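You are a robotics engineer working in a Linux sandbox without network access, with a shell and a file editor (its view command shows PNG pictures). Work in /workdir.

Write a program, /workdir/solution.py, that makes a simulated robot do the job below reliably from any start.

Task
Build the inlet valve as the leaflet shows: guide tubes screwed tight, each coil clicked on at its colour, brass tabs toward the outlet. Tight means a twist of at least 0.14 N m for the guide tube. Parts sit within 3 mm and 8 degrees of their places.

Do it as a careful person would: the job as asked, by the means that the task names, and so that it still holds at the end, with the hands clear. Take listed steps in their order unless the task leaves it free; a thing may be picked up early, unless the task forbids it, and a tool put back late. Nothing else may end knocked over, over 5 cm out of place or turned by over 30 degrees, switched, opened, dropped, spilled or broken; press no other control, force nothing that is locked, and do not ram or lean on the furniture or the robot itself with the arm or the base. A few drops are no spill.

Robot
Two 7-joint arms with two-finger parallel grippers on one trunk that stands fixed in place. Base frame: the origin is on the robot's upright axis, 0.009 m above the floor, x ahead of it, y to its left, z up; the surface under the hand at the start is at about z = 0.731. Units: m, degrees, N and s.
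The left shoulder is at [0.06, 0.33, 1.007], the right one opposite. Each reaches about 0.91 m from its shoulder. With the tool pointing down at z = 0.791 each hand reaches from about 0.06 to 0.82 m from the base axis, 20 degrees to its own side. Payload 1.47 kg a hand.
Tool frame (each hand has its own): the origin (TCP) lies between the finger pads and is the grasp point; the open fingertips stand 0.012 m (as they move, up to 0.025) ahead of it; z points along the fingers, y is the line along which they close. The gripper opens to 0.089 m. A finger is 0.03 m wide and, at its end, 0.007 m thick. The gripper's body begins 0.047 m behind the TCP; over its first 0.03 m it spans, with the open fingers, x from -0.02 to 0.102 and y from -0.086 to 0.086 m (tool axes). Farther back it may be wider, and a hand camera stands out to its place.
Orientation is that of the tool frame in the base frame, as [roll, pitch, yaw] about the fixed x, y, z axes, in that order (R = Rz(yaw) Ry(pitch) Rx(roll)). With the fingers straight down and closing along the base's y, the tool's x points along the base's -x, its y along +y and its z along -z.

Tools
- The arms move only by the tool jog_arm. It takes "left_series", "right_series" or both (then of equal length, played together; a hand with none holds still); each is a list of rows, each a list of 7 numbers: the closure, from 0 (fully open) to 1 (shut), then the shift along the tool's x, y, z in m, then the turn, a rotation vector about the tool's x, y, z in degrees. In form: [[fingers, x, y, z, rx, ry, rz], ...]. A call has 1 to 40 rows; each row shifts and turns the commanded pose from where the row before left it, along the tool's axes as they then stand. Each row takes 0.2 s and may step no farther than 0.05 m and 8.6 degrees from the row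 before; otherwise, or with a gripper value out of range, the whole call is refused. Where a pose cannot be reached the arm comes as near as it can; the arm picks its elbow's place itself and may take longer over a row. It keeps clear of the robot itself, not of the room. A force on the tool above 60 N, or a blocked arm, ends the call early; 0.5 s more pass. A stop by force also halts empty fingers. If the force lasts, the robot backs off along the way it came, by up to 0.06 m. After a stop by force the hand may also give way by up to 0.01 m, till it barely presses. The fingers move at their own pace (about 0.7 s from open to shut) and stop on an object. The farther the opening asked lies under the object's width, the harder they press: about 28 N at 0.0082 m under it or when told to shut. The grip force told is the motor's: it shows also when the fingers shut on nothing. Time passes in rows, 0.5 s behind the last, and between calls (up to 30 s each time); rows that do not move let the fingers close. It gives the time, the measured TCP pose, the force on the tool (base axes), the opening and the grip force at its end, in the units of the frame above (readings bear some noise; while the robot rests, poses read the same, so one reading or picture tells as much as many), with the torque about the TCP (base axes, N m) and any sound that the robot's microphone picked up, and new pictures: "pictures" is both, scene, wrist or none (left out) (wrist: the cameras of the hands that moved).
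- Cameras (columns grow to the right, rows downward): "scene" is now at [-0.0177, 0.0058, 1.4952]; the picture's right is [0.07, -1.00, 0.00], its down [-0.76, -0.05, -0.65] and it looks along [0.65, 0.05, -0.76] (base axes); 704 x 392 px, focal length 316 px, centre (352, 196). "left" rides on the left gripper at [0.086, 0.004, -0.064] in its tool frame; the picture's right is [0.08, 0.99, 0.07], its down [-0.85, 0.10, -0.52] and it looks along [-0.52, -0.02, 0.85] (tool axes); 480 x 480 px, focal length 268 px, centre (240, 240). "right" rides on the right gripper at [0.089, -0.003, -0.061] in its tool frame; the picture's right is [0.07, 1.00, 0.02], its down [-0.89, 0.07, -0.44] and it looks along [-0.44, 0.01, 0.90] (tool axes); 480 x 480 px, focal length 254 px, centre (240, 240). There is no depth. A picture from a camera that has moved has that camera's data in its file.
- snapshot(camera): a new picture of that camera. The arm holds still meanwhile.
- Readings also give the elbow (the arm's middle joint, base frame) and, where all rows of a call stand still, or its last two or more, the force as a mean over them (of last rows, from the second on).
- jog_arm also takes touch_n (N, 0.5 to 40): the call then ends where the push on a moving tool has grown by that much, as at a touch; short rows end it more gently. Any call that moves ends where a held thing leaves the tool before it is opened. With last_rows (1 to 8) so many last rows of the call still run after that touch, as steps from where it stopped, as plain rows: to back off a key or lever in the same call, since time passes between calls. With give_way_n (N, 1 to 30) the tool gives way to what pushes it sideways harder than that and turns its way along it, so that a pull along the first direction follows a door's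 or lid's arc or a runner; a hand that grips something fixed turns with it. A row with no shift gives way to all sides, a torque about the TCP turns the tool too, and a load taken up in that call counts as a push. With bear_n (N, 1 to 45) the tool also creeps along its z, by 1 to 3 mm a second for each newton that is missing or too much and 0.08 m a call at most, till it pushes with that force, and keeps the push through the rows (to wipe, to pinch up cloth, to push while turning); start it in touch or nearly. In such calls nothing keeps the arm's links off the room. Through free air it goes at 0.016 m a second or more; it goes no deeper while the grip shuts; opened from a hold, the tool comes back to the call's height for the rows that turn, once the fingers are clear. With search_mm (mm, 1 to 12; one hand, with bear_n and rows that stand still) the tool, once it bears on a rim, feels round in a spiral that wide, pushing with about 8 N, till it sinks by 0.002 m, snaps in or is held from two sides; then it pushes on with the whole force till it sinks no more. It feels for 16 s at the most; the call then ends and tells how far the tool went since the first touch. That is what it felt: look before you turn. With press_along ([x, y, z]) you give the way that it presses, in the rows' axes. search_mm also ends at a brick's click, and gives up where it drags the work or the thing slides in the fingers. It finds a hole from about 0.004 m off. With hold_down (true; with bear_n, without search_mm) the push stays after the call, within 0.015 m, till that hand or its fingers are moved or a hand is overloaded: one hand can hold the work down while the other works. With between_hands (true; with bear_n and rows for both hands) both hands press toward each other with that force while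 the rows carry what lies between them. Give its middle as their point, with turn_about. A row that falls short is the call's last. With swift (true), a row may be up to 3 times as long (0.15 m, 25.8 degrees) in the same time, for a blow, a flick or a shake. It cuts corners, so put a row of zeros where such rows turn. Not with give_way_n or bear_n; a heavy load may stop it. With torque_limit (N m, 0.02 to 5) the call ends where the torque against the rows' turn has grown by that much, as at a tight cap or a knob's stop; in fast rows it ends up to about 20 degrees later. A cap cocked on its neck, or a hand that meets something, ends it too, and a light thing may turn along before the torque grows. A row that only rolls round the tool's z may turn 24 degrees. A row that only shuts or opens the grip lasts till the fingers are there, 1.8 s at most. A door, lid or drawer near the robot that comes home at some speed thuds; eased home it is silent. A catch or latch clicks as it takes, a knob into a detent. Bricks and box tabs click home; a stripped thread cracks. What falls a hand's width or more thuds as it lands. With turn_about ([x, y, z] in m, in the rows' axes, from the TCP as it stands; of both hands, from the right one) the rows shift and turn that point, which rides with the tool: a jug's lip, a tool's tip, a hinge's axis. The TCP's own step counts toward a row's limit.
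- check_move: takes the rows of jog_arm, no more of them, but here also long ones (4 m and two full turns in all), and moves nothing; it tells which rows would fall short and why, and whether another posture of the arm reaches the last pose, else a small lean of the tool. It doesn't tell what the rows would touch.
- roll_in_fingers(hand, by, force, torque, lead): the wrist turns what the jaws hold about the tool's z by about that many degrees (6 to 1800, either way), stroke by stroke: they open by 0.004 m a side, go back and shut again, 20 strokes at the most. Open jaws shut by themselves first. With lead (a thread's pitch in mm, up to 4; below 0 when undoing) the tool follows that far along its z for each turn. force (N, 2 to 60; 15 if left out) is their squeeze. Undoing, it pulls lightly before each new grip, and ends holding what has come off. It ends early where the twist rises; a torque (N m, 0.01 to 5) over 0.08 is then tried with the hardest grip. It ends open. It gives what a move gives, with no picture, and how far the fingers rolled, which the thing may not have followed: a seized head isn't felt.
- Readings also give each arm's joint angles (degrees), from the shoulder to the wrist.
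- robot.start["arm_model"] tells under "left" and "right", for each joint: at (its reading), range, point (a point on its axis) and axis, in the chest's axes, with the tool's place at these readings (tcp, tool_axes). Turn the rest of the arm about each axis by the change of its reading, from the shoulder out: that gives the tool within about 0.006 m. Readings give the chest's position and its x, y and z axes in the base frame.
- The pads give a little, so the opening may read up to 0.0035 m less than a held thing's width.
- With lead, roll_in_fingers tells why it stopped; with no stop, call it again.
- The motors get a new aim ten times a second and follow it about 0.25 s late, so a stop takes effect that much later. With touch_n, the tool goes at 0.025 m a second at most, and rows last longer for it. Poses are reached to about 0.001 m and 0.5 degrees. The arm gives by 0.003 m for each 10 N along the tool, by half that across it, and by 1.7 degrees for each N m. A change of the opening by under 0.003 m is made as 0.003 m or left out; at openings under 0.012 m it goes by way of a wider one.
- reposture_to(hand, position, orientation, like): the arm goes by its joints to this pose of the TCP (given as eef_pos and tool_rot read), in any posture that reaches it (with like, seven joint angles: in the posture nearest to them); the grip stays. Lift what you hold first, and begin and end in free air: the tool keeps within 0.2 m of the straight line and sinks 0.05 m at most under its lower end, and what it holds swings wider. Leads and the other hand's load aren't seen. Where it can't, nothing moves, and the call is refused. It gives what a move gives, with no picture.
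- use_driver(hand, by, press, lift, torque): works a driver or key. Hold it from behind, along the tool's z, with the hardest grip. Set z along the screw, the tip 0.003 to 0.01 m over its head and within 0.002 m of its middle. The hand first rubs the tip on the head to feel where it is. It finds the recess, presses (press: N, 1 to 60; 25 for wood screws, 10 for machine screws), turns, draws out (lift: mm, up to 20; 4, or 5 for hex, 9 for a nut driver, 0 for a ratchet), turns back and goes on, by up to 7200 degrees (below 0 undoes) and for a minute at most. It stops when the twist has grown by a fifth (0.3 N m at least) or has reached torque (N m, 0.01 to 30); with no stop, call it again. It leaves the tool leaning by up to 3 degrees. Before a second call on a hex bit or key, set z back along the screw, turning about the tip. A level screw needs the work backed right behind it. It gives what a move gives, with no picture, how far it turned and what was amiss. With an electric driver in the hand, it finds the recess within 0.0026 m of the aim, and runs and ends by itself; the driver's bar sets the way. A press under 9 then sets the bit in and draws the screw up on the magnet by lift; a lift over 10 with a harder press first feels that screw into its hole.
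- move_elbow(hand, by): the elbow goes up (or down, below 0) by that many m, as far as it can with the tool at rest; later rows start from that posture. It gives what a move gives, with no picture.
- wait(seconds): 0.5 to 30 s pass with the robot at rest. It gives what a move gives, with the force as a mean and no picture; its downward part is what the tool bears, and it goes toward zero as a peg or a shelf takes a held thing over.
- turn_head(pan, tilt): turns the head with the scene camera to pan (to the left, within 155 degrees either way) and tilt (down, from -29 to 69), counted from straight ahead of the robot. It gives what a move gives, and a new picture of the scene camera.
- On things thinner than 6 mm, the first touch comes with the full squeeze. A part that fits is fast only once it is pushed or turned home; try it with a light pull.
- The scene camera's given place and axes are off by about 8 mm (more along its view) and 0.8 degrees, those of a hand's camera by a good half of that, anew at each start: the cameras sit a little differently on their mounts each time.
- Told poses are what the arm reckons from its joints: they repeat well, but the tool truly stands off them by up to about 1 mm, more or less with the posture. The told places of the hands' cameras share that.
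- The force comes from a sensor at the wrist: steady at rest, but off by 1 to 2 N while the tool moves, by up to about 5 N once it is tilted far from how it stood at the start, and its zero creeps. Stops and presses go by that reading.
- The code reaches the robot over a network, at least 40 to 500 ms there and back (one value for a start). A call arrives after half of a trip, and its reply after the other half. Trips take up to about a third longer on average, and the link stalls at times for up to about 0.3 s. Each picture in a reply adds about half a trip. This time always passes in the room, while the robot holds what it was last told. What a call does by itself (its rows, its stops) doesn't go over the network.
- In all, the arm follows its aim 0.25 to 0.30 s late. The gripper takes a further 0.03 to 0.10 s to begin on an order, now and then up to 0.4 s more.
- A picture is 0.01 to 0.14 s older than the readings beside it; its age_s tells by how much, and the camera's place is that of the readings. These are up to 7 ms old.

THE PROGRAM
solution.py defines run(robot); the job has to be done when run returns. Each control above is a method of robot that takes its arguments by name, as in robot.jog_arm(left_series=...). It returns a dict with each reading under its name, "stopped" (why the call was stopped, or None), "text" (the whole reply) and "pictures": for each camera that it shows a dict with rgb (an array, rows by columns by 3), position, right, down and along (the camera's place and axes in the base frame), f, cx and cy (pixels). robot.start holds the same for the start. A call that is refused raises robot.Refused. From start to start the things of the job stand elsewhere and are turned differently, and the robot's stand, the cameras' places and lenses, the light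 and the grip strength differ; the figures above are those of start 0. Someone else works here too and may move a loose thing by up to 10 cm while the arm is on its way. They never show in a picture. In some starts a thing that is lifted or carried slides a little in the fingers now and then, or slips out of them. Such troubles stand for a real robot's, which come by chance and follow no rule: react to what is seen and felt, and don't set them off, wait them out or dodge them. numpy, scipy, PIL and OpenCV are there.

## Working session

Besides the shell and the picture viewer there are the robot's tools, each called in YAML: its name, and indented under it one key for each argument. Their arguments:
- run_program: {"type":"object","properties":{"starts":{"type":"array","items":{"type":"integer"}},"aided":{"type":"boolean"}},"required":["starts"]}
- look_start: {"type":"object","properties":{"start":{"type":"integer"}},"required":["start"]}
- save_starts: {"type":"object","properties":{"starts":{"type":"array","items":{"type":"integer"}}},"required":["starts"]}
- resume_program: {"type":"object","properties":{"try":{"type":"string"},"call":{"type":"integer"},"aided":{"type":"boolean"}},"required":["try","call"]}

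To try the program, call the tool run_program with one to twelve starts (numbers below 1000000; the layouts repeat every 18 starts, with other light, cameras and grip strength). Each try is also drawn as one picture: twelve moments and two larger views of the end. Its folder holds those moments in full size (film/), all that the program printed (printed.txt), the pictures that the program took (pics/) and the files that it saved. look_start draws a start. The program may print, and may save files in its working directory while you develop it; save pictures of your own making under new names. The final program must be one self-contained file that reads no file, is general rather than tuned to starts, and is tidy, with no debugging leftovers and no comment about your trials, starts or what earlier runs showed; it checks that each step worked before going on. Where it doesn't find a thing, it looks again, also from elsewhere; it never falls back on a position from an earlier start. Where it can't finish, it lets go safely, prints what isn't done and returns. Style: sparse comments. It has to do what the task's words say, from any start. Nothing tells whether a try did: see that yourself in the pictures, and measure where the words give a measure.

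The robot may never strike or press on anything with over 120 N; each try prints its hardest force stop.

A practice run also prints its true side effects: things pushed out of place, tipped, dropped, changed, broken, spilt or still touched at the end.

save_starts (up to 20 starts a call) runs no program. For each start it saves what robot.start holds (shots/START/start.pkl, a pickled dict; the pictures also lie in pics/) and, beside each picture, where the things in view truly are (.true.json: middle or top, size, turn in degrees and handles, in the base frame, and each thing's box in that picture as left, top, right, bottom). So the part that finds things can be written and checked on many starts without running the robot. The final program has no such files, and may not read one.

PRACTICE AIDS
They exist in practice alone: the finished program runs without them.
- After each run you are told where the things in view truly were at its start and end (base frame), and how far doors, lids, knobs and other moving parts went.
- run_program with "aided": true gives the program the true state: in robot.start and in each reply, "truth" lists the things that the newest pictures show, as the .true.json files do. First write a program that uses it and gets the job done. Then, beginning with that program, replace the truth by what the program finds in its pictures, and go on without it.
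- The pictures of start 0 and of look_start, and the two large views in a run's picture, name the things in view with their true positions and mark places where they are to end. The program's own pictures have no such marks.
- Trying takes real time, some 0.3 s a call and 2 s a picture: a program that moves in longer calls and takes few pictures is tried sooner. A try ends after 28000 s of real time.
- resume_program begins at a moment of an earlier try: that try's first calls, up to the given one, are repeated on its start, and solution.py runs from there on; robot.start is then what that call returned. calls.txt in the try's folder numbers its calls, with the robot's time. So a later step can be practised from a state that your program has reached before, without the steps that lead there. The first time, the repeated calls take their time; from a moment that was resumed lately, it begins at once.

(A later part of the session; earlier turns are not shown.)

```bash
cd /workdir && ls && wc -l src/*.py wrap.py && cat src/a_core.py src/b_parts.py
```

```text
dev.py
old
pics
quiet.py
runs
shots
solution.py
src
start0
summ.py
t1.py
t2.py
util.py
wrap.py
  189 src/a_core.py
  111 src/b_parts.py
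  171 src/c_see.py
  142 src/d_arm.py
  118 src/e_bench.py
  119 src/f_plan.py
  294 src/g_job.py
   83 wrap.py
 1227 total
"""Builds the inlet valve: filter screens, diaphragms, plungers, guide tubes, coils."""
from dataclasses import dataclass, field, replace
from functools import lru_cache
from itertools import product

import cv2
import numpy as np
from numpy.linalg import norm
from scipy.spatial.transform import Rotation

UP = np.array([0.0, 0.0, 1.0])
MM = 0.001
SIDES = (-1, 1)


class Setback(Exception):
    """A step failed; it can be tried again after a fresh look."""


class Stuck(Exception):
    """The job cannot go on."""


def turn(vector):
    return Rotation.from_rotvec(np.array(vector, float), degrees=True).as_matrix()


def turn_vector(matrix):
    return Rotation.from_matrix(matrix).as_rotvec(degrees=True)


def wrap(angle, period=360):
    return (angle + period / 2) % period - period / 2


def heading(vector):
    return float(np.degrees(np.arctan2(vector[1], vector[0])))


def level(point, z):
    return np.array([point[0], point[1], z])


def apart(a, b):
    return norm((a - b)[..., :2], axis=-1)


def disc(centre, radius, step):
    steps = np.arange(-round(radius / step), round(radius / step) + 1) * step
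    points = np.stack(np.meshgrid(steps, steps, 0), -1).reshape(-1, 3)
    return centre + points[norm(points, axis=1) <= radius + step / 2]


# ---- Shapes, in mm: edges are rows of a point and a tangent, solids hide them ----

def circle(z, r, x=0.0, y=0.0):
    a = np.linspace(0, 2 * np.pi, int(np.clip(5 * r, 28, 72)), endpoint=False)
    c, s = np.cos(a), np.sin(a)
    return np.stack([x + r * c, y + r * s, z + 0 * a, -s, c, 0 * a], 1)


def line(a, b, gap=1.5):
    a, way = np.array(a, float), np.subtract(b, a)
    count = max(int(norm(way) / gap), 2)
    along = np.arange(1, count)[:, None] / count
    return np.hstack([a + along * way, 0 * along + way / norm(way)])


def frame(x0, x1, y0, y1, z, gap=1.5):
    corners = [(x0, y0, z), (x1, y0, z), (x1, y1, z), (x0, y1, z)]
    return np.vstack([line(corners[i - 1], corners[i], gap) for i in range(4)])


def cage(x0, x1, y0, y1, z0, z1):
    posts = [line((x, y, z0), (x, y, z1)) for x in (x0, x1) for y in (y0, y1)]
    return np.vstack([frame(x0, x1, y0, y1, z0), frame(x0, x1, y0, y1, z1), *posts])


def slab(start, way, low, high):
    way = np.where(np.abs(way) < 1e-9, 1e-9, way)
    a, b = (low - start) / way, (high - start) / way
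    return np.minimum(a, b), np.maximum(a, b)


def chord(start, way, r):
    a = (way ** 2).sum(1) + 1e-12
    b = (start * way).sum(1)
    half = np.sqrt(np.maximum(b * b - a * ((start ** 2).sum(1) - r * r), 0))
    return (-b - half) / a, (-b + half) / a


@dataclass(eq=False)
class Shape:
    name: str
    edges: list = ()
    rounds: list = ()  # x, y, z0, z1, radius, bore
    blocks: list = ()  # x0, x1, y0, y1, z0, z1
    flanks: list = ()  # z0, z1, radius of a cylinder's outline
    spots: list = ()  # points that show its colour
    period: int = 0  # the turn after which it looks the same; 0 if round

    def __post_init__(self):
        self.edges = np.vstack([np.zeros((0, 6)), *self.edges])
        self.blocks = np.array(self.blocks, float)
        self.hulls = [np.vstack([circle(z, r, x, y)[::2, :3] for z in (z0, z1)]) for x, y, z0, z1, r, _ in self.rounds]
        self.hulls += [np.array(list(product(*block.reshape(3, 2)))) for block in self.blocks]
        self.corners = np.vstack([self.edges[:, :3], *self.hulls])
        self.height = self.corners[:, 2].max()
        self.radius = norm(self.corners[:, :2], axis=1).max()

    def edges_from(self, eye):
        edges = [self.edges]
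        for z0, z1, r in self.flanks:
            if norm(eye[:2]) > 1.5 * r:
                spread = np.arccos(r / norm(eye[:2]))
                for a in np.arctan2(eye[1], eye[0]) + np.array([-spread, spread]):
                    x, y = r * np.cos(a), r * np.sin(a)
                    edges.append(line((x, y, z0), (x, y, z1)))
        return np.vstack(edges)

    def hides(self, points, eye, skin=0.25):
        way = eye - points
        hidden = np.zeros(len(points), bool)
        for x, y, z0, z1, r, bore in self.rounds:
            near, far = slab(points[:, 2], way[:, 2], z0 + skin, z1 - skin)
            enter, leave = chord(points[:, :2] - (x, y), way[:, :2], r - skin)
            near, far = np.maximum(np.maximum(near, enter), 0), np.minimum(np.minimum(far, leave), 1)
            enter, leave = chord(points[:, :2] - (x, y), way[:, :2], bore and bore + skin)
            hidden |= (near < far) & ((near < enter) | (far > leave))
        for block in self.blocks:
            near, far = slab(points, way, block[::2] + skin, block[1::2] - skin)
            hidden |= np.maximum(near.max(1), 0) < np.minimum(far.min(1), 1)
        return hidden

    def distance(self, points):
        gaps = []
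        for x, y, z0, z1, r, _ in self.rounds:
            gaps.append(np.stack([norm(points[:, :2] - (x, y), axis=1) - r,
                                  np.maximum(z0 - points[:, 2], points[:, 2] - z1)], 1))
        gaps += [np.maximum(block[::2] - points, points - block[1::2]) for block in self.blocks]
        return np.min([norm(np.maximum(g, 0), axis=1) + np.minimum(g.max(1), 0) for g in gaps], 0)


@dataclass(eq=False)
class Thing:
    shape: Shape
    pos: np.ndarray
    axes: np.ndarray = field(default_factory=lambda: np.eye(3))
    size: float = 1.0
    colour: str = ''

    @property
    def name(self):
        return f'{self.colour} {self.shape.name}'.strip()

    @property
    def middle(self):
        return self.world(UP * self.shape.height / 2)

    @property
    def top(self):
        return self.world(self.shape.corners)[:, 2].max()

    @property
    def tilt(self):
        return np.degrees(np.arccos(np.clip(self.axes[2, 2], -1, 1)))

    def world(self, points):
        return self.pos + np.asarray(points, float) @ self.axes.T * (self.size * MM)

    def local(self, points):
        return (points - self.pos) @ self.axes / (self.size * MM)

    def hides(self, points, eye):
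        return self.shape.hides(self.local(points), self.local(eye))

    def distance(self, points):
        return self.shape.distance(self.local(np.atleast_2d(points))) * self.size * MM

    def spun(self, angle):
        return replace(self, axes=self.axes @ turn(UP * angle))

    def moved(self, change, axes=np.eye(3)):
        """change: shift in mm and turn in degrees along the given axes, then growth in percent."""
        return replace(self, pos=self.pos + axes @ change[:3] * MM, axes=turn(axes @ change[3:6]) @ self.axes,
                       size=self.size * (1 + change[6] / 100))

    def become(self, other):
        self.pos, self.axes, self.size = other.pos, other.axes, other.size


# ---- The valve and its parts; their common scale is measured at each start ----

@dataclass(eq=False)
class Part(Shape):
    colours: tuple = ('', '')
    width: float = 0  # between the jaws
    squeeze: float = 0  # how far the jaws are driven under that width
    hold: float = 0  # height of the fingertips over its foot
    spins: tuple = (0,)  # headings of the tool on it
    seat: tuple = ()  # y and z of its foot on the valve
    entry: float = 0  # height over the seat where it first meets the valve
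    rest: float = 0  # height over the seat where it stops before it is screwed or clicked


TRACK, BOSS, INLET, PLATE, TRAY_FLOOR = 39, 22, -36, 10.4, 3.8


def valve_shape():
    edges, rounds = [], []
    blocks = [(-85, 85, -70, 70, 0, PLATE), (-40, 40, 11, 33, 0, 28), (-9, 9, 30, 70, 0, 27)]
    for x in (-TRACK, TRACK):
        for y, floor, top, outer, inner in ((BOSS, 40, 47, 18.55, 13.2), (INLET, 25, 35.1, 13.55, 9.9)):
            edges += [circle(top, outer, x, y), circle(top, inner, x, y)]
            rounds += [(x, y, 0, floor, outer, 0), (x, y, 0, top, outer, inner)]
        edges.append(frame(x - 21.75, x + 21.75, -66.7, -53.2, PLATE, 2))
        blocks.append((x - 9, x + 9, INLET, BOSS, 0, 24))
    return Shape('valve body', edges, rounds, blocks, period=360)


def tray_shape():
    holder = (-8.9, 8.9, -53.9, -36.1, TRAY_FLOOR, 13.7)
    edges, blocks = [cage(*holder), frame(-5, 5, -50, -40, 13.7)], [holder]
    for s, (x, y) in product(SIDES, ((99.9, 89.9), (97.3, 87.3))):
        edges += [line((-88, s * y, 13.5), (88, s * y, 13.5), 4), line((s * x, -78, 13.5), (s * x, 78, 13.5), 4)]
    for s in SIDES:
        blocks += [(-100, 100, *sorted((s * 86, s * 90)), 0, 13.5), (*sorted((s * 96, s * 100)), -90, 90, 0, 13.5)]
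    return Shape('tray', edges, blocks=blocks, period=360)


VALVE, TRAY = valve_shape(), tray_shape()
LEAFLET = Shape('leaflet', [frame(-200, 200, 0, 283, 0, 8)], blocks=[(-200, 200, 0, 283, -60, 0)], period=360)

FILTER = Part(
    'filter screen', [circle(10, 9.5), circle(1.5, 9.3), cage(-6.7, 6.7, -1.75, 1.75, 10, 23.8)],
    [(0, 0, 0, 2, 8.2, 0), (0, 0, 1.5, 10, 9.5, 0)], [(-6.7, 6.7, -1.75, 1.75, 9, 23.8)], [(2, 10, 9.5)],
    [(x, 0, z) for x in (-3, 0, 3) for z in (16, 20)], 180, ('green', 'green'),
    width=4, squeeze=4, hold=12.5, seat=(INLET, 25), entry=10)
DIAPHRAGM = Part(
    'diaphragm', [circle(0.5, 12.6), circle(2.5, 12.6), circle(2.5, 7.65), circle(19.1, 7.65), circle(19.1, 4.75)],
    [(0, 0, 0, 2.5, 12.6, 0), (0, 0, 0, 7, 7.65, 0), (0, 0, 0, 19.1, 7.65, 4.75)], [], [(2.5, 19, 7.65)],
    circle(2, 10.3)[::4, :3], 0, ('black', 'black'),
    width=15, squeeze=3.5, hold=9.5, seat=(BOSS, 40), entry=7)
PLUNGER = Part(
    'plunger', [circle(28, 3.33)], [(0, 0, 0, 26.5, 4.4, 0)], [], [(1.5, 26.5, 4.4)],
    width=9, squeeze=4, hold=15, seat=(BOSS, 47), entry=12)
TUBE = Part(
    'guide tube', [circle(0.4, 22.8), circle(12, 22.8), circle(12, 11.4), circle(21.8, 11.4), circle(55.9, 6)],
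    [(0, 0, 0, 12, 22.8, 0), (0, 0, 0, 21.8, 11.4, 0), (0, 0, 0, 54, 7.5, 0)], [],
    [(0, 12, 22.8), (12, 22, 11.4), (22, 54, 7.5)],
    [*circle(8, 16)[::12, :3], (0, 0, 30), (0, 0, 40), (0, 0, 50)], 0, ('grey', 'grey'),
    width=46, squeeze=5, hold=3, seat=(BOSS, 41), entry=34, rest=5.3)
COIL = Part(
    'coil', [cage(-15.8, 15.8, -15.8, 15.8, 0.4, 29.9), circle(29.9, 7.95), cage(-10.8, 10.8, 15.8, 21.9, 16, 27.5),
             frame(2.2, 8.8, 21.9, 31.1, 22.2), frame(-8.8, -2.2, 21.9, 31.1, 22.2)],
    [], [(-15.8, 15.8, -15.8, 15.8, 0, 29.9), (-10.8, 10.8, 0, 21.9, 16, 27.5),
         (2.2, 8.8, 21, 31.1, 21.5, 22.4), (-8.8, -2.2, 21, 31.1, 21.5, 22.4)], [],
    list(product((-12, 12), (-12, 12), (6, 26))), 360, ('red', 'blue'),
    width=32, squeeze=10, hold=8, spins=(90, 270), seat=(BOSS, 63), entry=34, rest=1.3)
STEPS = (FILTER, DIAPHRAGM, PLUNGER, TUBE, COIL)


# ---- The hand ----

FULL_OPENING = 0.089
FINGER_STEPS = ((0, 17, 7), (17, 38, 11), (38, 50, 20), (50, 60, 30), (60, 72, 40))
HAND_BODY = ((-20, 20, -50, 50, -77, -47), (20, 104, -30, 30, -100, -46),
             (-45, 45, -55, 55, -160, -77), (-60, 60, -60, 60, -300, -160))


def fingertip(opening):
    """How far the fingertips stand ahead of the TCP."""
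    return np.sqrt(0.055 ** 2 - (opening / 2 - 0.009) ** 2) - 0.030


def fingers(opening):
    gap, tip = opening / 2 / MM, fingertip(opening) / MM
    return Shape('fingers', blocks=[(-16, 16, *sorted((s * gap, s * (gap + thick))), tip - high, tip - low)
                                    for s in SIDES for low, high, thick in FINGER_STEPS])


def finger_outline(opening):
    gap, tip, edges = opening / 2 / MM, fingertip(opening) / MM - 1.9, []
    for s in SIDES:
        pad, back = (-14.3, s * gap, tip + 0.9), (15.8, s * (gap + 6.8), tip)
        edges += [line(pad, np.add(pad, (28.6, 0, 0))), line(pad, np.add(pad, (0, 0, -30))),
                  line(back, np.add(back, (0, -s * 5, 0)), 0.7), line(back, np.add(back, (0, 0, -13)), 1)]
    return Shape('fingers', edges)


@lru_cache(None)
def hand_points(*openings):
    """Points on the hand at these openings, in m in the tool's frame."""
    points = []
    for block in np.vstack([HAND_BODY, *(fingers(opening).blocks for opening in openings)]):
        gap = 3.5 if block[4] > -5 else 9 if block[5] > -60 else 30
        ticks = [np.linspace(low, high, int((high - low) / gap) + 2) for low, high in block.reshape(3, 2)]
        grid = np.array(list(product(*ticks)))
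        points.append(grid[(grid[:, 2] == block[5]) | np.isin(grid[:, 0], block[:2])])
    return np.vstack(points) * MM
```

```bash
cd /workdir && cat src/c_see.py src/d_arm.py
```

```text
# ---- Pictures ----

ON_FLOOR = (5, 5, 0, 0, 0, 10, 0)


def sample(image, pixels, method=cv2.INTER_LINEAR):
    if not pixels.size:
        return np.zeros(pixels.shape[:2] + image.shape[2:], image.dtype)
    return cv2.remap(image, np.clip(pixels - 0.5, -9, 9999).astype(np.float32), None, method)


class View:
    def __init__(self, picture, error=np.zeros(6), hand=None):
        self.rgb = picture['rgb'].astype(np.float32)
        self.told = (np.array(picture['position']), np.array([picture[k] for k in ('right', 'down', 'along')]).T)
        self.focal, self.centre = picture['f'], np.array([picture['cx'], picture['cy']])
        self.correct(error)
        self.hand = hand
        self.free = self.clear_of([hand] if hand else [])
        smooth = cv2.GaussianBlur(self.rgb, (0, 0), 0.6)
        self.dx, self.dy = (cv2.Sobel(smooth, -1, *order) / 8 for order in ((1, 0), (0, 1)))
        xx, yy, xy = (self.dx ** 2).sum(2), (self.dy ** 2).sum(2), (self.dx * self.dy).sum(2)
        self.grain = max(float(np.sqrt(np.percentile(xx + yy, 40))), 0.5)
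        self.slopes = np.dstack([xx - yy, 2 * xy]) * (self.free / (xx + yy + (3 * self.grain) ** 2))[..., None]

    def correct(self, error):
        """error: how the camera sits off its told place, in mm and degrees along its own axes."""
        eye, axes = self.told
        self.eye, self.axes = eye + axes @ error[:3] * MM, axes @ turn(error[3:6])

    def project(self, points):
        local = (points - self.eye) @ self.axes
        return self.centre + self.focal * local[..., :2] / np.maximum(local[..., 2:], 1e-3)

    def clear_of(self, things):
        mask = np.ones(self.rgb.shape[:2], np.uint8)
        for thing in things:
            for corners in map(thing.world, thing.shape.hulls):
                if ((corners - self.eye) @ self.axes[:, 2] > 0.01).all():
                    cv2.fillConvexPoly(mask, cv2.convexHull(self.project(corners).astype(np.int32)), 0)
        return cv2.erode(mask, np.ones((3, 3))).astype(np.float32)

    def tint(self, colour):
        rgb = cv2.GaussianBlur(self.rgb, (0, 0), 0.8) + 8
        light = np.percentile(rgb[::4, ::4], 65, axis=(0, 1))
        r, g, b = np.moveaxis(rgb / np.sqrt(light * light.mean()), 2, 0)
        return {'red': r > 1.5 * np.maximum(g, b), 'blue': (b > 1.35 * r) & (b > 1.1 * g),
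                'green': (g > 1.15 * r) & (g > 1.1 * b), 'black': r + g + b < 1.35,
                'grey': (r + g + b < 2.7) & (r < 1.5 * b) & (b < 1.5 * r), '': r > 0}[colour].astype(np.float32)

    def shows(self, points, others=()):
        pixels = self.project(points)
        seen = (np.abs(pixels - self.centre) < self.centre - 4).all(1) & (sample(self.free, pixels[None])[0] > 0.9)
        for other in others:
            seen &= ~other.hides(points, self.eye)
        return seen

    def outline(self, thing, others=(), most=1000):
        """The thing's unhidden edge points in its own frame, with their normals in the picture."""
        eye = thing.local(self.eye)
        edges = thing.shape.edges_from(eye)
        edges = edges[np.argsort(np.arange(len(edges)) * 0.618 % 1)[:most]]
        edges = edges[~thing.shape.hides(edges[:, :3], eye)]
        if others is not None:
            edges = edges[self.shows(thing.world(edges[:, :3]), others)]
        points = edges[:, :3]
        way = self.project(thing.world(points + 0.1 * edges[:, 3:])) - self.project(thing.world(points))
        return points, way[:, ::-1] * (1, -1) / (norm(way, axis=1, keepdims=True) + 1e-12)

    def match(self, thing, others, reach):
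        """For each outline point the likeliest edge along its normal, and how far to trust it."""
        points, normals = self.outline(thing, others)
        pixels, steps = self.project(thing.world(points)), np.arange(-reach - 1, reach + 1.01, 0.5)
        path = pixels[:, None] + normals[:, None] * steps[:, None]
        dx, dy = sample(self.dx, path, cv2.INTER_CUBIC), sample(self.dy, path, cv2.INTER_CUBIC)
        nx, ny = normals[:, :1, None], normals[:, 1:, None]
        across, along = norm(dx * nx + dy * ny, axis=2), norm(dx * ny - dy * nx, axis=2)
        before, middle, after = across[:, :-2], across[:, 1:-1], across[:, 2:]
        trust = middle ** 2 / (middle ** 2 + 9 * along[:, 1:-1] ** 2 + (3 * self.grain) ** 2)
        trust *= (middle >= before) & (middle > after)
        best = np.arange(len(path)), (trust * middle ** 0.3 * np.exp(-(steps[1:-1] / reach) ** 2)).argmax(1)
        bend = np.minimum(before[best] + after[best] - 2 * middle[best], -1e-6)
        offset = steps[1:-1][best[1]] + np.clip(0.25 * (before[best] - after[best]) / bend, -0.5, 0.5)
        return points, normals, pixels + normals * offset[:, None], trust[best]

    def misfit(self, thing, match):
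        points, normals, found, _ = match
        return ((self.project(thing.world(points)) - found) * normals).sum(1)


def solve(scene, x, spread, matches, slack):
    """One robust Gauss-Newton step; scene(x) yields a view, a thing and what may hide it."""
    def misfit(values):
        return np.concatenate([view.misfit(thing, match) for (view, thing, _), match in zip(scene(values), matches)])

    free = np.flatnonzero(spread)
    prior, trust = np.array(spread, float)[free] ** -2, np.concatenate([match[3] for match in matches])
    start, step = misfit(x), np.zeros(len(x))
    slope = np.stack([(misfit(x + 0.02 * unit) - start) / 0.02 for unit in np.eye(len(x))[free]], 1)
    for _ in range(8):
        weight = 3 * trust / (1 + ((start + slope @ step[free]) / slack) ** 2) ** 2
        step[free] = -np.linalg.solve(slope.T * weight @ slope + np.diag(prior),
                                      slope.T @ (weight * start) + prior * x[free])
    return x + step


def adjust(scene, x, spread, reaches):
    for reach in reaches:
        matches = [view.match(thing, others, reach) for view, thing, others in scene(x)]
        x = solve(scene, x, spread, matches, reach / 2)
    return x


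def fit(thing, views, others=(), spread=ON_FLOOR, reaches=(3, 2, 1.5), axes=np.eye(3)):
    def scene(x):
        return [(view, thing.moved(x, axes), others) for view in views]

    return thing.moved(adjust(scene, np.zeros(7), spread, reaches), axes)


def support(thing, views, others=()):
    """How well the pictures bear the thing out, from 0 to 1."""
    hits, tints = [np.zeros(10)], [np.ones(1)]
    for view in views:
        match = view.match(thing, others, 1.5)
        hits.append(match[3] * np.exp(-view.misfit(thing, match) ** 2 / 1.5))
        if thing.colour:
            spots = thing.world(thing.shape.spots)
            tints += list(sample(view.tint(thing.colour), view.project(spots[None, view.shows(spots, others)])))
    return np.concatenate(hits).mean() * min(1, 0.3 + 1.2 * np.concatenate(tints).mean())


def guesses(stances, views, places, others):
    """The best place in each tile for each stance, by how the picture's edges run along the outline."""
    model = stances[0]
    masks = [view.clear_of(others) * view.free for view in views]
    slopes = [view.slopes * mask[..., None] for view, mask in zip(views, masks)]
    tints = [view.tint(model.colour) * mask for view, mask in zip(views, masks)]
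    cells = np.floor((places - places.min(0))[:, :2] / np.clip(2 * model.shape.radius * MM, 0.045, 0.14)) @ (1, 999)
    for cell in np.unique(cells):
        tile = places[cells == cell]
        for stance in stances:
            left = tile
            if model.colour:
                spots = left[:, None] + stance.world(model.shape.spots)
                left = left[np.mean([sample(t, v.project(spots)) for v, t in zip(views, tints)], (0, 2)) > 0.3]
                if not len(left):
                    continue
            outlines = [view.outline(replace(stance, pos=stance.pos + left.mean(0)), None, 120) for view in views]
            for count, keep in ((max(24 // len(views), 10), len(left) // 12 + 8), (120, 1)):
                score = 0
                for view, slope, (points, normals) in zip(views, slopes, outlines):
                    nx, ny = normals[:count].T
                    seen = sample(slope, view.project(left[:, None] + stance.world(points[:count])))
                    score += (seen[..., 0] @ (nx * nx - ny * ny) + seen[..., 1] @ (2 * nx * ny)) / max(len(nx), 1)
                left = left[np.argsort(-score)[:keep]]
            yield score.max(), replace(stance, pos=stance.pos + left[0])


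def find(stances, views, places, others=(), spread=ON_FLOOR):
    """The best fit and its support. A stance is the thing as it would stand on the origin."""
    ranked = sorted(guesses(stances, views, places, others), key=lambda guess: -guess[0])
    fits = [fit(thing, views, others, spread, (4, 3, 2, 1.5)) for _, thing in ranked[:5]]
    return max([(None, 0), *((thing, support(thing, views, others)) for thing in fits)], key=lambda pair: pair[1])


def headings(thing, step):
    return [replace(thing, pos=turn(UP * yaw) @ thing.pos, axes=turn(UP * yaw) @ thing.axes)
            for yaw in np.arange(0, thing.shape.period or 1, step)]


# ---- Arms ----

STRETCH_LIMIT, ROLL_LIMIT = 0.637, 150


@dataclass
class Pose:
    """A tool pose: the heading of the camera's side, not wrapped, and the lean off straight down."""
    pos: np.ndarray
    psi: float
    lean: np.ndarray = field(default_factory=lambda: np.zeros(3))

    @property
    def axes(self):
        return turn(self.lean) @ turn(UP * self.psi) * (1, -1, -1)

    def shifted(self, shift):
        return Pose(self.pos + shift, self.psi, self.lean)

    def at_height(self, z):
        return Pose(level(self.pos, z), self.psi, self.lean)

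    def swung(self, angle, pivot):
        swing = turn(UP * angle)
        return Pose(pivot + swing @ (self.pos - pivot), self.psi + angle, swing @ self.lean)

    def toward(self, other, share):
        return Pose(self.pos + (other.pos - self.pos) * share, self.psi + (other.psi - self.psi) * share,
                    self.lean + (other.lean - self.lean) * share)


class Arm:
    def __init__(self, robot, name):
        self.robot, self.name, self.side = robot, name, 1 if name == 'left' else -1
        start = robot.start
        self.shoulder = start['chest position'] + np.array(start['arm_model'][name]['point'][0]) @ start['chest axes']
        self.camera_error, self.offset = np.zeros(6), np.zeros(3)
        self.opening = FULL_OPENING
        self.read(start)
        self.aim = self.pose

    def read(self, reply):
        def reading(key):
            return np.array(reply[f'{self.name}_{key}'])

        self.reply, self.stopped = reply, reply.get('stopped') or ''
        self.joints, self.width, self.grip = reading('joint angles'), reading('grip_width'), reading('grasp_force')
        self.force, self.torque = reading('contact_force'), reading('torque')
        axes = Rotation.from_euler('xyz', reading('tool_rot'), degrees=True).as_matrix()
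        self.pose = self.pose_of(reading('eef_pos') + self.offset, axes, self.side * self.joints[6])

    def bearing(self, point):
        return heading(point - self.shoulder)

    def pose_of(self, pos, axes, roll=0):
        hinge, near = np.cross(axes[:, 2], UP), self.bearing(pos) + roll
        lean = hinge / max(norm(hinge), 1e-9) * np.degrees(np.arctan2(norm(hinge), -axes[2, 2]))
        return Pose(pos, near + wrap(heading(turn(-lean) @ axes[:, 0]) - near), lean)

    def roll(self, pose):
        return pose.psi - self.bearing(pose.pos)

    def stretch(self, pose):
        """From the shoulder to the wrist, which lies behind and beside the tool."""
        down = pose.axes[:, 2]
        way = pose.pos - 0.247 * down - self.shoulder
        return np.hypot(way @ down, norm(np.cross(way, down)) - 0.076)

    def reaches(self, pose):
        return abs(self.roll(pose)) <= ROLL_LIMIT and self.stretch(pose) <= STRETCH_LIMIT

    def drawn_in(self, pose):
        while self.stretch(pose) > STRETCH_LIMIT:
            pose = pose.shifted(turn(UP * self.bearing(pose.pos)) @ (-0.002, 0, 0))
        return pose

    def jog(self, *targets, opening=None, rest=0, step=0.04, swing=8, **options):
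        """Goes through the targets; False if it was stopped on the way."""
        if opening is not None:
            self.opening = float(np.clip(opening, 0, FULL_OPENING))
        path = [self.aim]
        for target in targets:
            last = path[-1]
            turned = abs(target.psi - last.psi) + norm(target.lean - last.lean)
            count = int(max(norm(target.pos - last.pos) / step, turned / swing)) + 1
            path += [last.toward(target, (i + 1) / count) for i in range(count)]
        path += path[-1:] * max(rest, not targets)
        pictures = options.pop('pictures', None)
        while len(path) > 1:
            rows = [[1 - self.opening / FULL_OPENING, *((b.pos - a.pos) @ a.axes).tolist(),
                     *turn_vector(a.axes.T @ b.axes).tolist()] for a, b in zip(path, path[1:41])]
            path = path[len(rows):]
            if pictures and len(path) == 1:
                options['pictures'] = pictures
            self.read(self.robot.jog_arm(**{f'{self.name}_series': rows}, **options))
            self.aim = self.pose if self.stopped else path[0]
            if self.stopped:
                return False
        return True

    def go(self, *targets, within=0.0015, **options):
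        """Moves through free air and settles at the last target."""
        goal = targets[-1]
        for _ in range(3):
            if not self.jog(*targets, rest=4, **options):
                raise Setback(self.stopped)
            off, askew = np.abs(self.pose.pos - goal.pos).max(), norm(turn_vector(goal.axes.T @ self.pose.axes))
            if off < within and askew < 0.7:
                return
            self.aim, targets = self.pose if askew >= 0.7 else replace(goal, pos=self.pose.pos), [goal]
        if off > 0.004 or askew > 2:
            raise Setback(f'the {self.name} arm falls short')

    def feel(self, z, force, step=0.001, **options):
        """Straight up or down to that height; True if it met something."""
        goal = self.aim.at_height(z)
        if self.jog(goal, step=step, touch_n=force, **options):
            return False
        if 'force' not in self.stopped:
            raise Setback(self.stopped)
        self.aim = goal.at_height(self.pose.pos[2])
        return True

    def travel(self, goal, height, **options):
        over = [self.drawn_in(pose.at_height(max(height, pose.pos[2]))) for pose in (self.aim, goal)]
        self.go(*over, goal, **options)

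    def unfold(self, goal):
        """To the goal by the joints, with the elbow up."""
        like = [-self.side * self.bearing(goal.pos), 10, 0, 110, 0, 60, self.side * self.roll(goal)]
        angles = Rotation.from_matrix(goal.axes).as_euler('xyz', degrees=True)
        self.read(self.robot.reposture_to(hand=self.name, position=goal.pos.tolist(),
                                          orientation=angles.tolist(), like=[float(a) for a in like]))
        self.aim = self.pose

    def view(self):
        """The hand camera's picture; the arm must be at rest."""
        pictures = self.reply.pop('pictures', None) or self.robot.snapshot(camera=self.name)['pictures']
        picture = dict(pictures[self.name], position=pictures[self.name]['position'] + self.offset)
        return View(picture, self.camera_error, Thing(fingers(self.width), self.pose.pos, self.pose.axes))
```

```bash
cd /workdir && cat src/e_bench.py src/f_plan.py
```

```text
# ---- What stands where ----

SURE = 0.35


class Bench:
    def __init__(self, valve):
        self.valve, self.table = valve, valve.pos[2]
        self.hot_side = 0
        self.mounted = []  # (part, side)
        self.loose, self.fixed = [], []

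    def seat(self, part, side, valve=None):
        valve = valve or self.valve
        return replace(valve, shape=part, pos=valve.world((side * TRACK, *part.seat)),
                       colour=part.colours[side != self.hot_side])

    def assembly(self, valve=None):
        return [valve or self.valve, *(self.seat(part, side, valve) for part, side in self.mounted)]

    def things(self):
        return self.assembly() + self.loose + self.fixed

    def around(self, point, radius, but=None):
        return [thing for thing in self.things() if thing is not but
                and apart(thing.pos, point) < radius + thing.shape.radius * thing.size * MM]

    def headroom(self):
        return max(self.table + 0.06, *(thing.top for thing in self.assembly() + self.loose))

    def on_floor(self, points):
        points = np.array(points)
        points[..., 2] = self.table
        for thing in [self.valve, *self.loose]:
            if thing.shape in (VALVE, TRAY):
                inside = (np.abs(thing.local(points)) < thing.shape.corners.max(0))[..., :2].all(-1)
                floor = thing.world(UP * (PLATE if thing.shape is VALVE else TRAY_FLOOR))[2]
                points[..., 2] = np.where(inside, floor, points[..., 2])
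        return points

    def clearance(self, points, things):
        gaps = [points[:, 2].min() - self.table + 0.002]
        for thing in things:
            near = points[(points[:, 2] < thing.top + 0.02)
                          & (apart(points, thing.middle) < 0.05 + thing.shape.radius * MM)]
            gaps.append(thing.distance(near).min(initial=0.02))
        return min(gaps)

    def missing(self):
        known, missing = [thing.name for thing in self.things()], []
        for shape in (TRAY, COIL, TUBE, FILTER, DIAPHRAGM, PLUNGER):
            for colour in getattr(shape, 'colours', ('', '')):
                thing = Thing(shape, np.zeros(3), size=self.valve.size, colour=colour)
                if thing.name in known:
                    known.remove(thing.name)
                else:
                    missing.append(thing)
        return missing

    def read_labels(self, views):
        warmth = 0
        for view, side in product(views, SIDES):
            spots = self.valve.world([(side * TRACK + x, y, PLATE) for x in range(-18, 19, 3) for y in (-64, -56)])
            pixels = view.project(spots[None, view.shows(spots, [self.valve])])
            warmth += side * sample(view.tint('red') - view.tint('blue'), pixels).sum()
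        if abs(warmth) < 10:
            raise Setback('the HOT and COLD labels cannot be told apart')
        self.hot_side = int(np.sign(warmth))

    def track_valve(self, views, hiding=()):
        """Refits the valve with what is on it; False if it is not where it was."""
        def scene(x):
            whole = self.assembly(self.valve.moved(x))
            return [(view, thing, [*hiding, *(other for other in whole if other is not thing)])
                    for view in views for thing in whole if thing.shape in (VALVE, TUBE)]

        valve = self.valve.moved(adjust(scene, np.zeros(7), (5, 5, 0.3, 0, 0, 5, 0), (6, 4, 2, 1.5)))
        if support(valve, views, [*hiding, *self.assembly(valve)[1:]]) < SURE:
            return False
        self.valve.become(valve)
        return True

    def refind_valve(self, views, hiding=()):
        stances = headings(replace(self.valve, pos=np.zeros(3)), 3)
        valve, score = find(stances, views, disc(self.valve.pos, 0.13, 0.0025), hiding)
        if score >= SURE * 0.7:
            self.valve.become(valve)
        return score >= SURE * 0.7 and self.track_valve(views, hiding)

    def confirm(self, thing, views, spread=ON_FLOOR):
        """Refits a loose thing, or forgets it if it is not there."""
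        others = self.around(thing.pos, 0.1, thing)
        seen = fit(thing, views, others, spread)
        if support(seen, views, others) < SURE:
            self.loose.remove(thing)
            return False
        thing.become(seen)
        return True

    def take_stock(self, views, centre, radius):
        def in_sight(thing):
            others = self.around(thing.pos, 0.1, thing)
            return sum(view.shows(thing.world(thing.shape.edges[:, :3]), others).mean() for view in views) > 1.3

        if in_sight(self.valve) and not self.track_valve(views):
            self.refind_valve(views)
        for thing in list(filter(in_sight, self.loose)):
            self.confirm(thing, views)
        for model in self.missing():
            if model.shape is TRAY:
                stances, places = headings(model, 2), disc(level(centre, self.table), radius, 0.003)
            else:
                stances, places = headings(model, 10), self.on_floor(disc(centre, radius, 0.0013))
            thing, score = find(stances, views, places, self.around(centre, radius + 0.1), (5, 5, 0.5, 0, 0, 10, 0))
            if score >= SURE:
                self.loose.append(thing)


# ---- Choosing the arm and the grip ----

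JAW_ROOM = 0.011
TILTS = (0, 6, -6, 12, -12, 18, -18)


def jaw_width(thing):
    return round(thing.shape.width * thing.size * MM, 4)


@dataclass(frozen=True)
class Grip:
    spin: float  # about the part's axis
    tilt: float  # about the line along which the jaws close
    hold: float  # the point on the part's axis that the fingers aim at, in mm
    bite: float  # how far the fingertips pass that point

    def on(self, thing):
        axes = thing.axes @ (turn(UP * self.spin) * (1, -1, -1)) @ turn((0, self.tilt, 0))
        return thing.world(UP * self.hold) + axes[:, 2] * (self.bite - fingertip(jaw_width(thing))), axes


@dataclass
class Way:
    """One way for an arm to hold a part where it stands or is to stand."""
    arm: Arm
    grip: Grip
    spin: float  # a turn that leaves the part looking the same
    cost: float = 0

    def pose(self, thing):
        return self.arm.pose_of(*self.grip.on(thing.spun(self.spin)))


def top_grips(part):
    return [Grip(spin, tilt, part.hold + higher, -0.016 * abs(np.tan(np.radians(tilt))))
            for spin, tilt, higher in product(part.spins, TILTS, (0, 3)) if abs(tilt) + 2 * higher <= 18]


class Planner:
    def __init__(self, bench, arms):
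        self.bench, self.arms = bench, arms

    def room(self, pose, thing, others):
        width = jaw_width(thing)
        return self.bench.clearance(pose.pos + hand_points(width, width + JAW_ROOM) @ pose.axes.T, others)

    def ways(self, thing, grips, seated=False):
        """The cheapest way for each arm and grip."""
        part, best = thing.shape, {}
        others = self.bench.around(thing.pos, 0.13, thing)
        lift = (part.entry + 6) * MM if seated else 0.04
        swings = (-40, 0, 40) if seated and part is TUBE else (0,)
        for arm, grip, spin in product(self.arms, grips, range(0, 360, part.period or 15)):
            way = Way(arm, grip, spin)
            pose = way.pose(thing)
            passed = [pose.shifted(UP * lift), *(pose.swung(angle, thing.pos) for angle in swings)]
            if not all(map(arm.reaches, passed)):
                continue
            way.cost = (0.4 * norm(pose.lean) + 0.5 * abs(grip.hold - part.hold) + (arm.roll(pose) / 90) ** 2
                        + 200 * max(max(map(arm.stretch, passed)) - 0.62, 0))
            if (arm, grip) in best and way.cost >= best[arm, grip].cost:
                continue
            room = self.room(pose, thing, others)
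            way.cost += max(0.007 - room, 0) / MM * (1 if seated else 2)
            if room > 0.001 and way.cost <= best.get((arm, grip), way).cost:
                best[arm, grip] = way
        return best

    @staticmethod
    def link(takes, gives):
        pairs = [(takes[key].cost + gives[key].cost, takes[key], gives[key]) for key in takes if key in gives]
        return min(pairs, key=lambda pair: pair[0], default=(np.inf, None, None))

    def free_spots(self):
        between = level(np.mean([arm.shoulder for arm in self.arms], 0) + (0.43, 0, 0), self.bench.table)
        spots = self.bench.on_floor(disc(between, 0.12, 0.02))
        room = np.min([thing.distance(spots + UP * 0.005) for thing in self.bench.things()], 0)
        order = np.argsort(apart(spots, between) - 3 * np.minimum(room, 0.07))
        return spots[order][room[order] > 0.04]

    def detour(self, thing, takes, gives):
        """The first leg of a move by way of a free spot, to change hands or grip."""
        part = thing.shape
        for spot in self.free_spots()[:12:4]:
            options = []
            for yaw in range(0, part.period or 1, 30):
                stop = replace(thing, pos=spot, axes=turn(UP * yaw))
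                there = self.ways(stop, dict.fromkeys(grip for _, grip in [*takes, *gives]))
                cost, take, give = self.link(takes, there)
                options.append((cost + self.link(there, gives)[0], take, give, stop))
            cost, *leg = min(options, key=lambda option: option[0])
            if cost < np.inf:
                return leg
        return None

    def next_move(self, things, sides):
        """The part to move, the ways to take and give it, where it goes, and the seat's side or None."""
        part = things[0].shape
        seats = {side: self.bench.seat(part, side) for side in sides}
        takes = {thing: self.ways(thing, top_grips(part)) for thing in things}
        gives = {side: self.ways(seats[side], top_grips(part), seated=True) for side in sides}
        links = {(thing, side): self.link(takes[thing], gives[side])
                 for thing, side in product(things, sides) if thing.colour == seats[side].colour}

        def total(pair):
            rest = [link[0] for other, link in links.items() if other[0] is not pair[0] and other[1] != pair[1]]
            return 1.01 * min(links[pair][0], 60) + min([60, *rest])

        for thing, side in sorted(links, key=total):
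            cost, take, give = links[thing, side]
            if cost < np.inf:
                return thing, take, give, seats[side], side
            leg = self.detour(thing, takes[thing], gives[side])
            if leg:
                return thing, *leg, None
        raise Setback(f'no way to bring a {part.name} to its seat')
```

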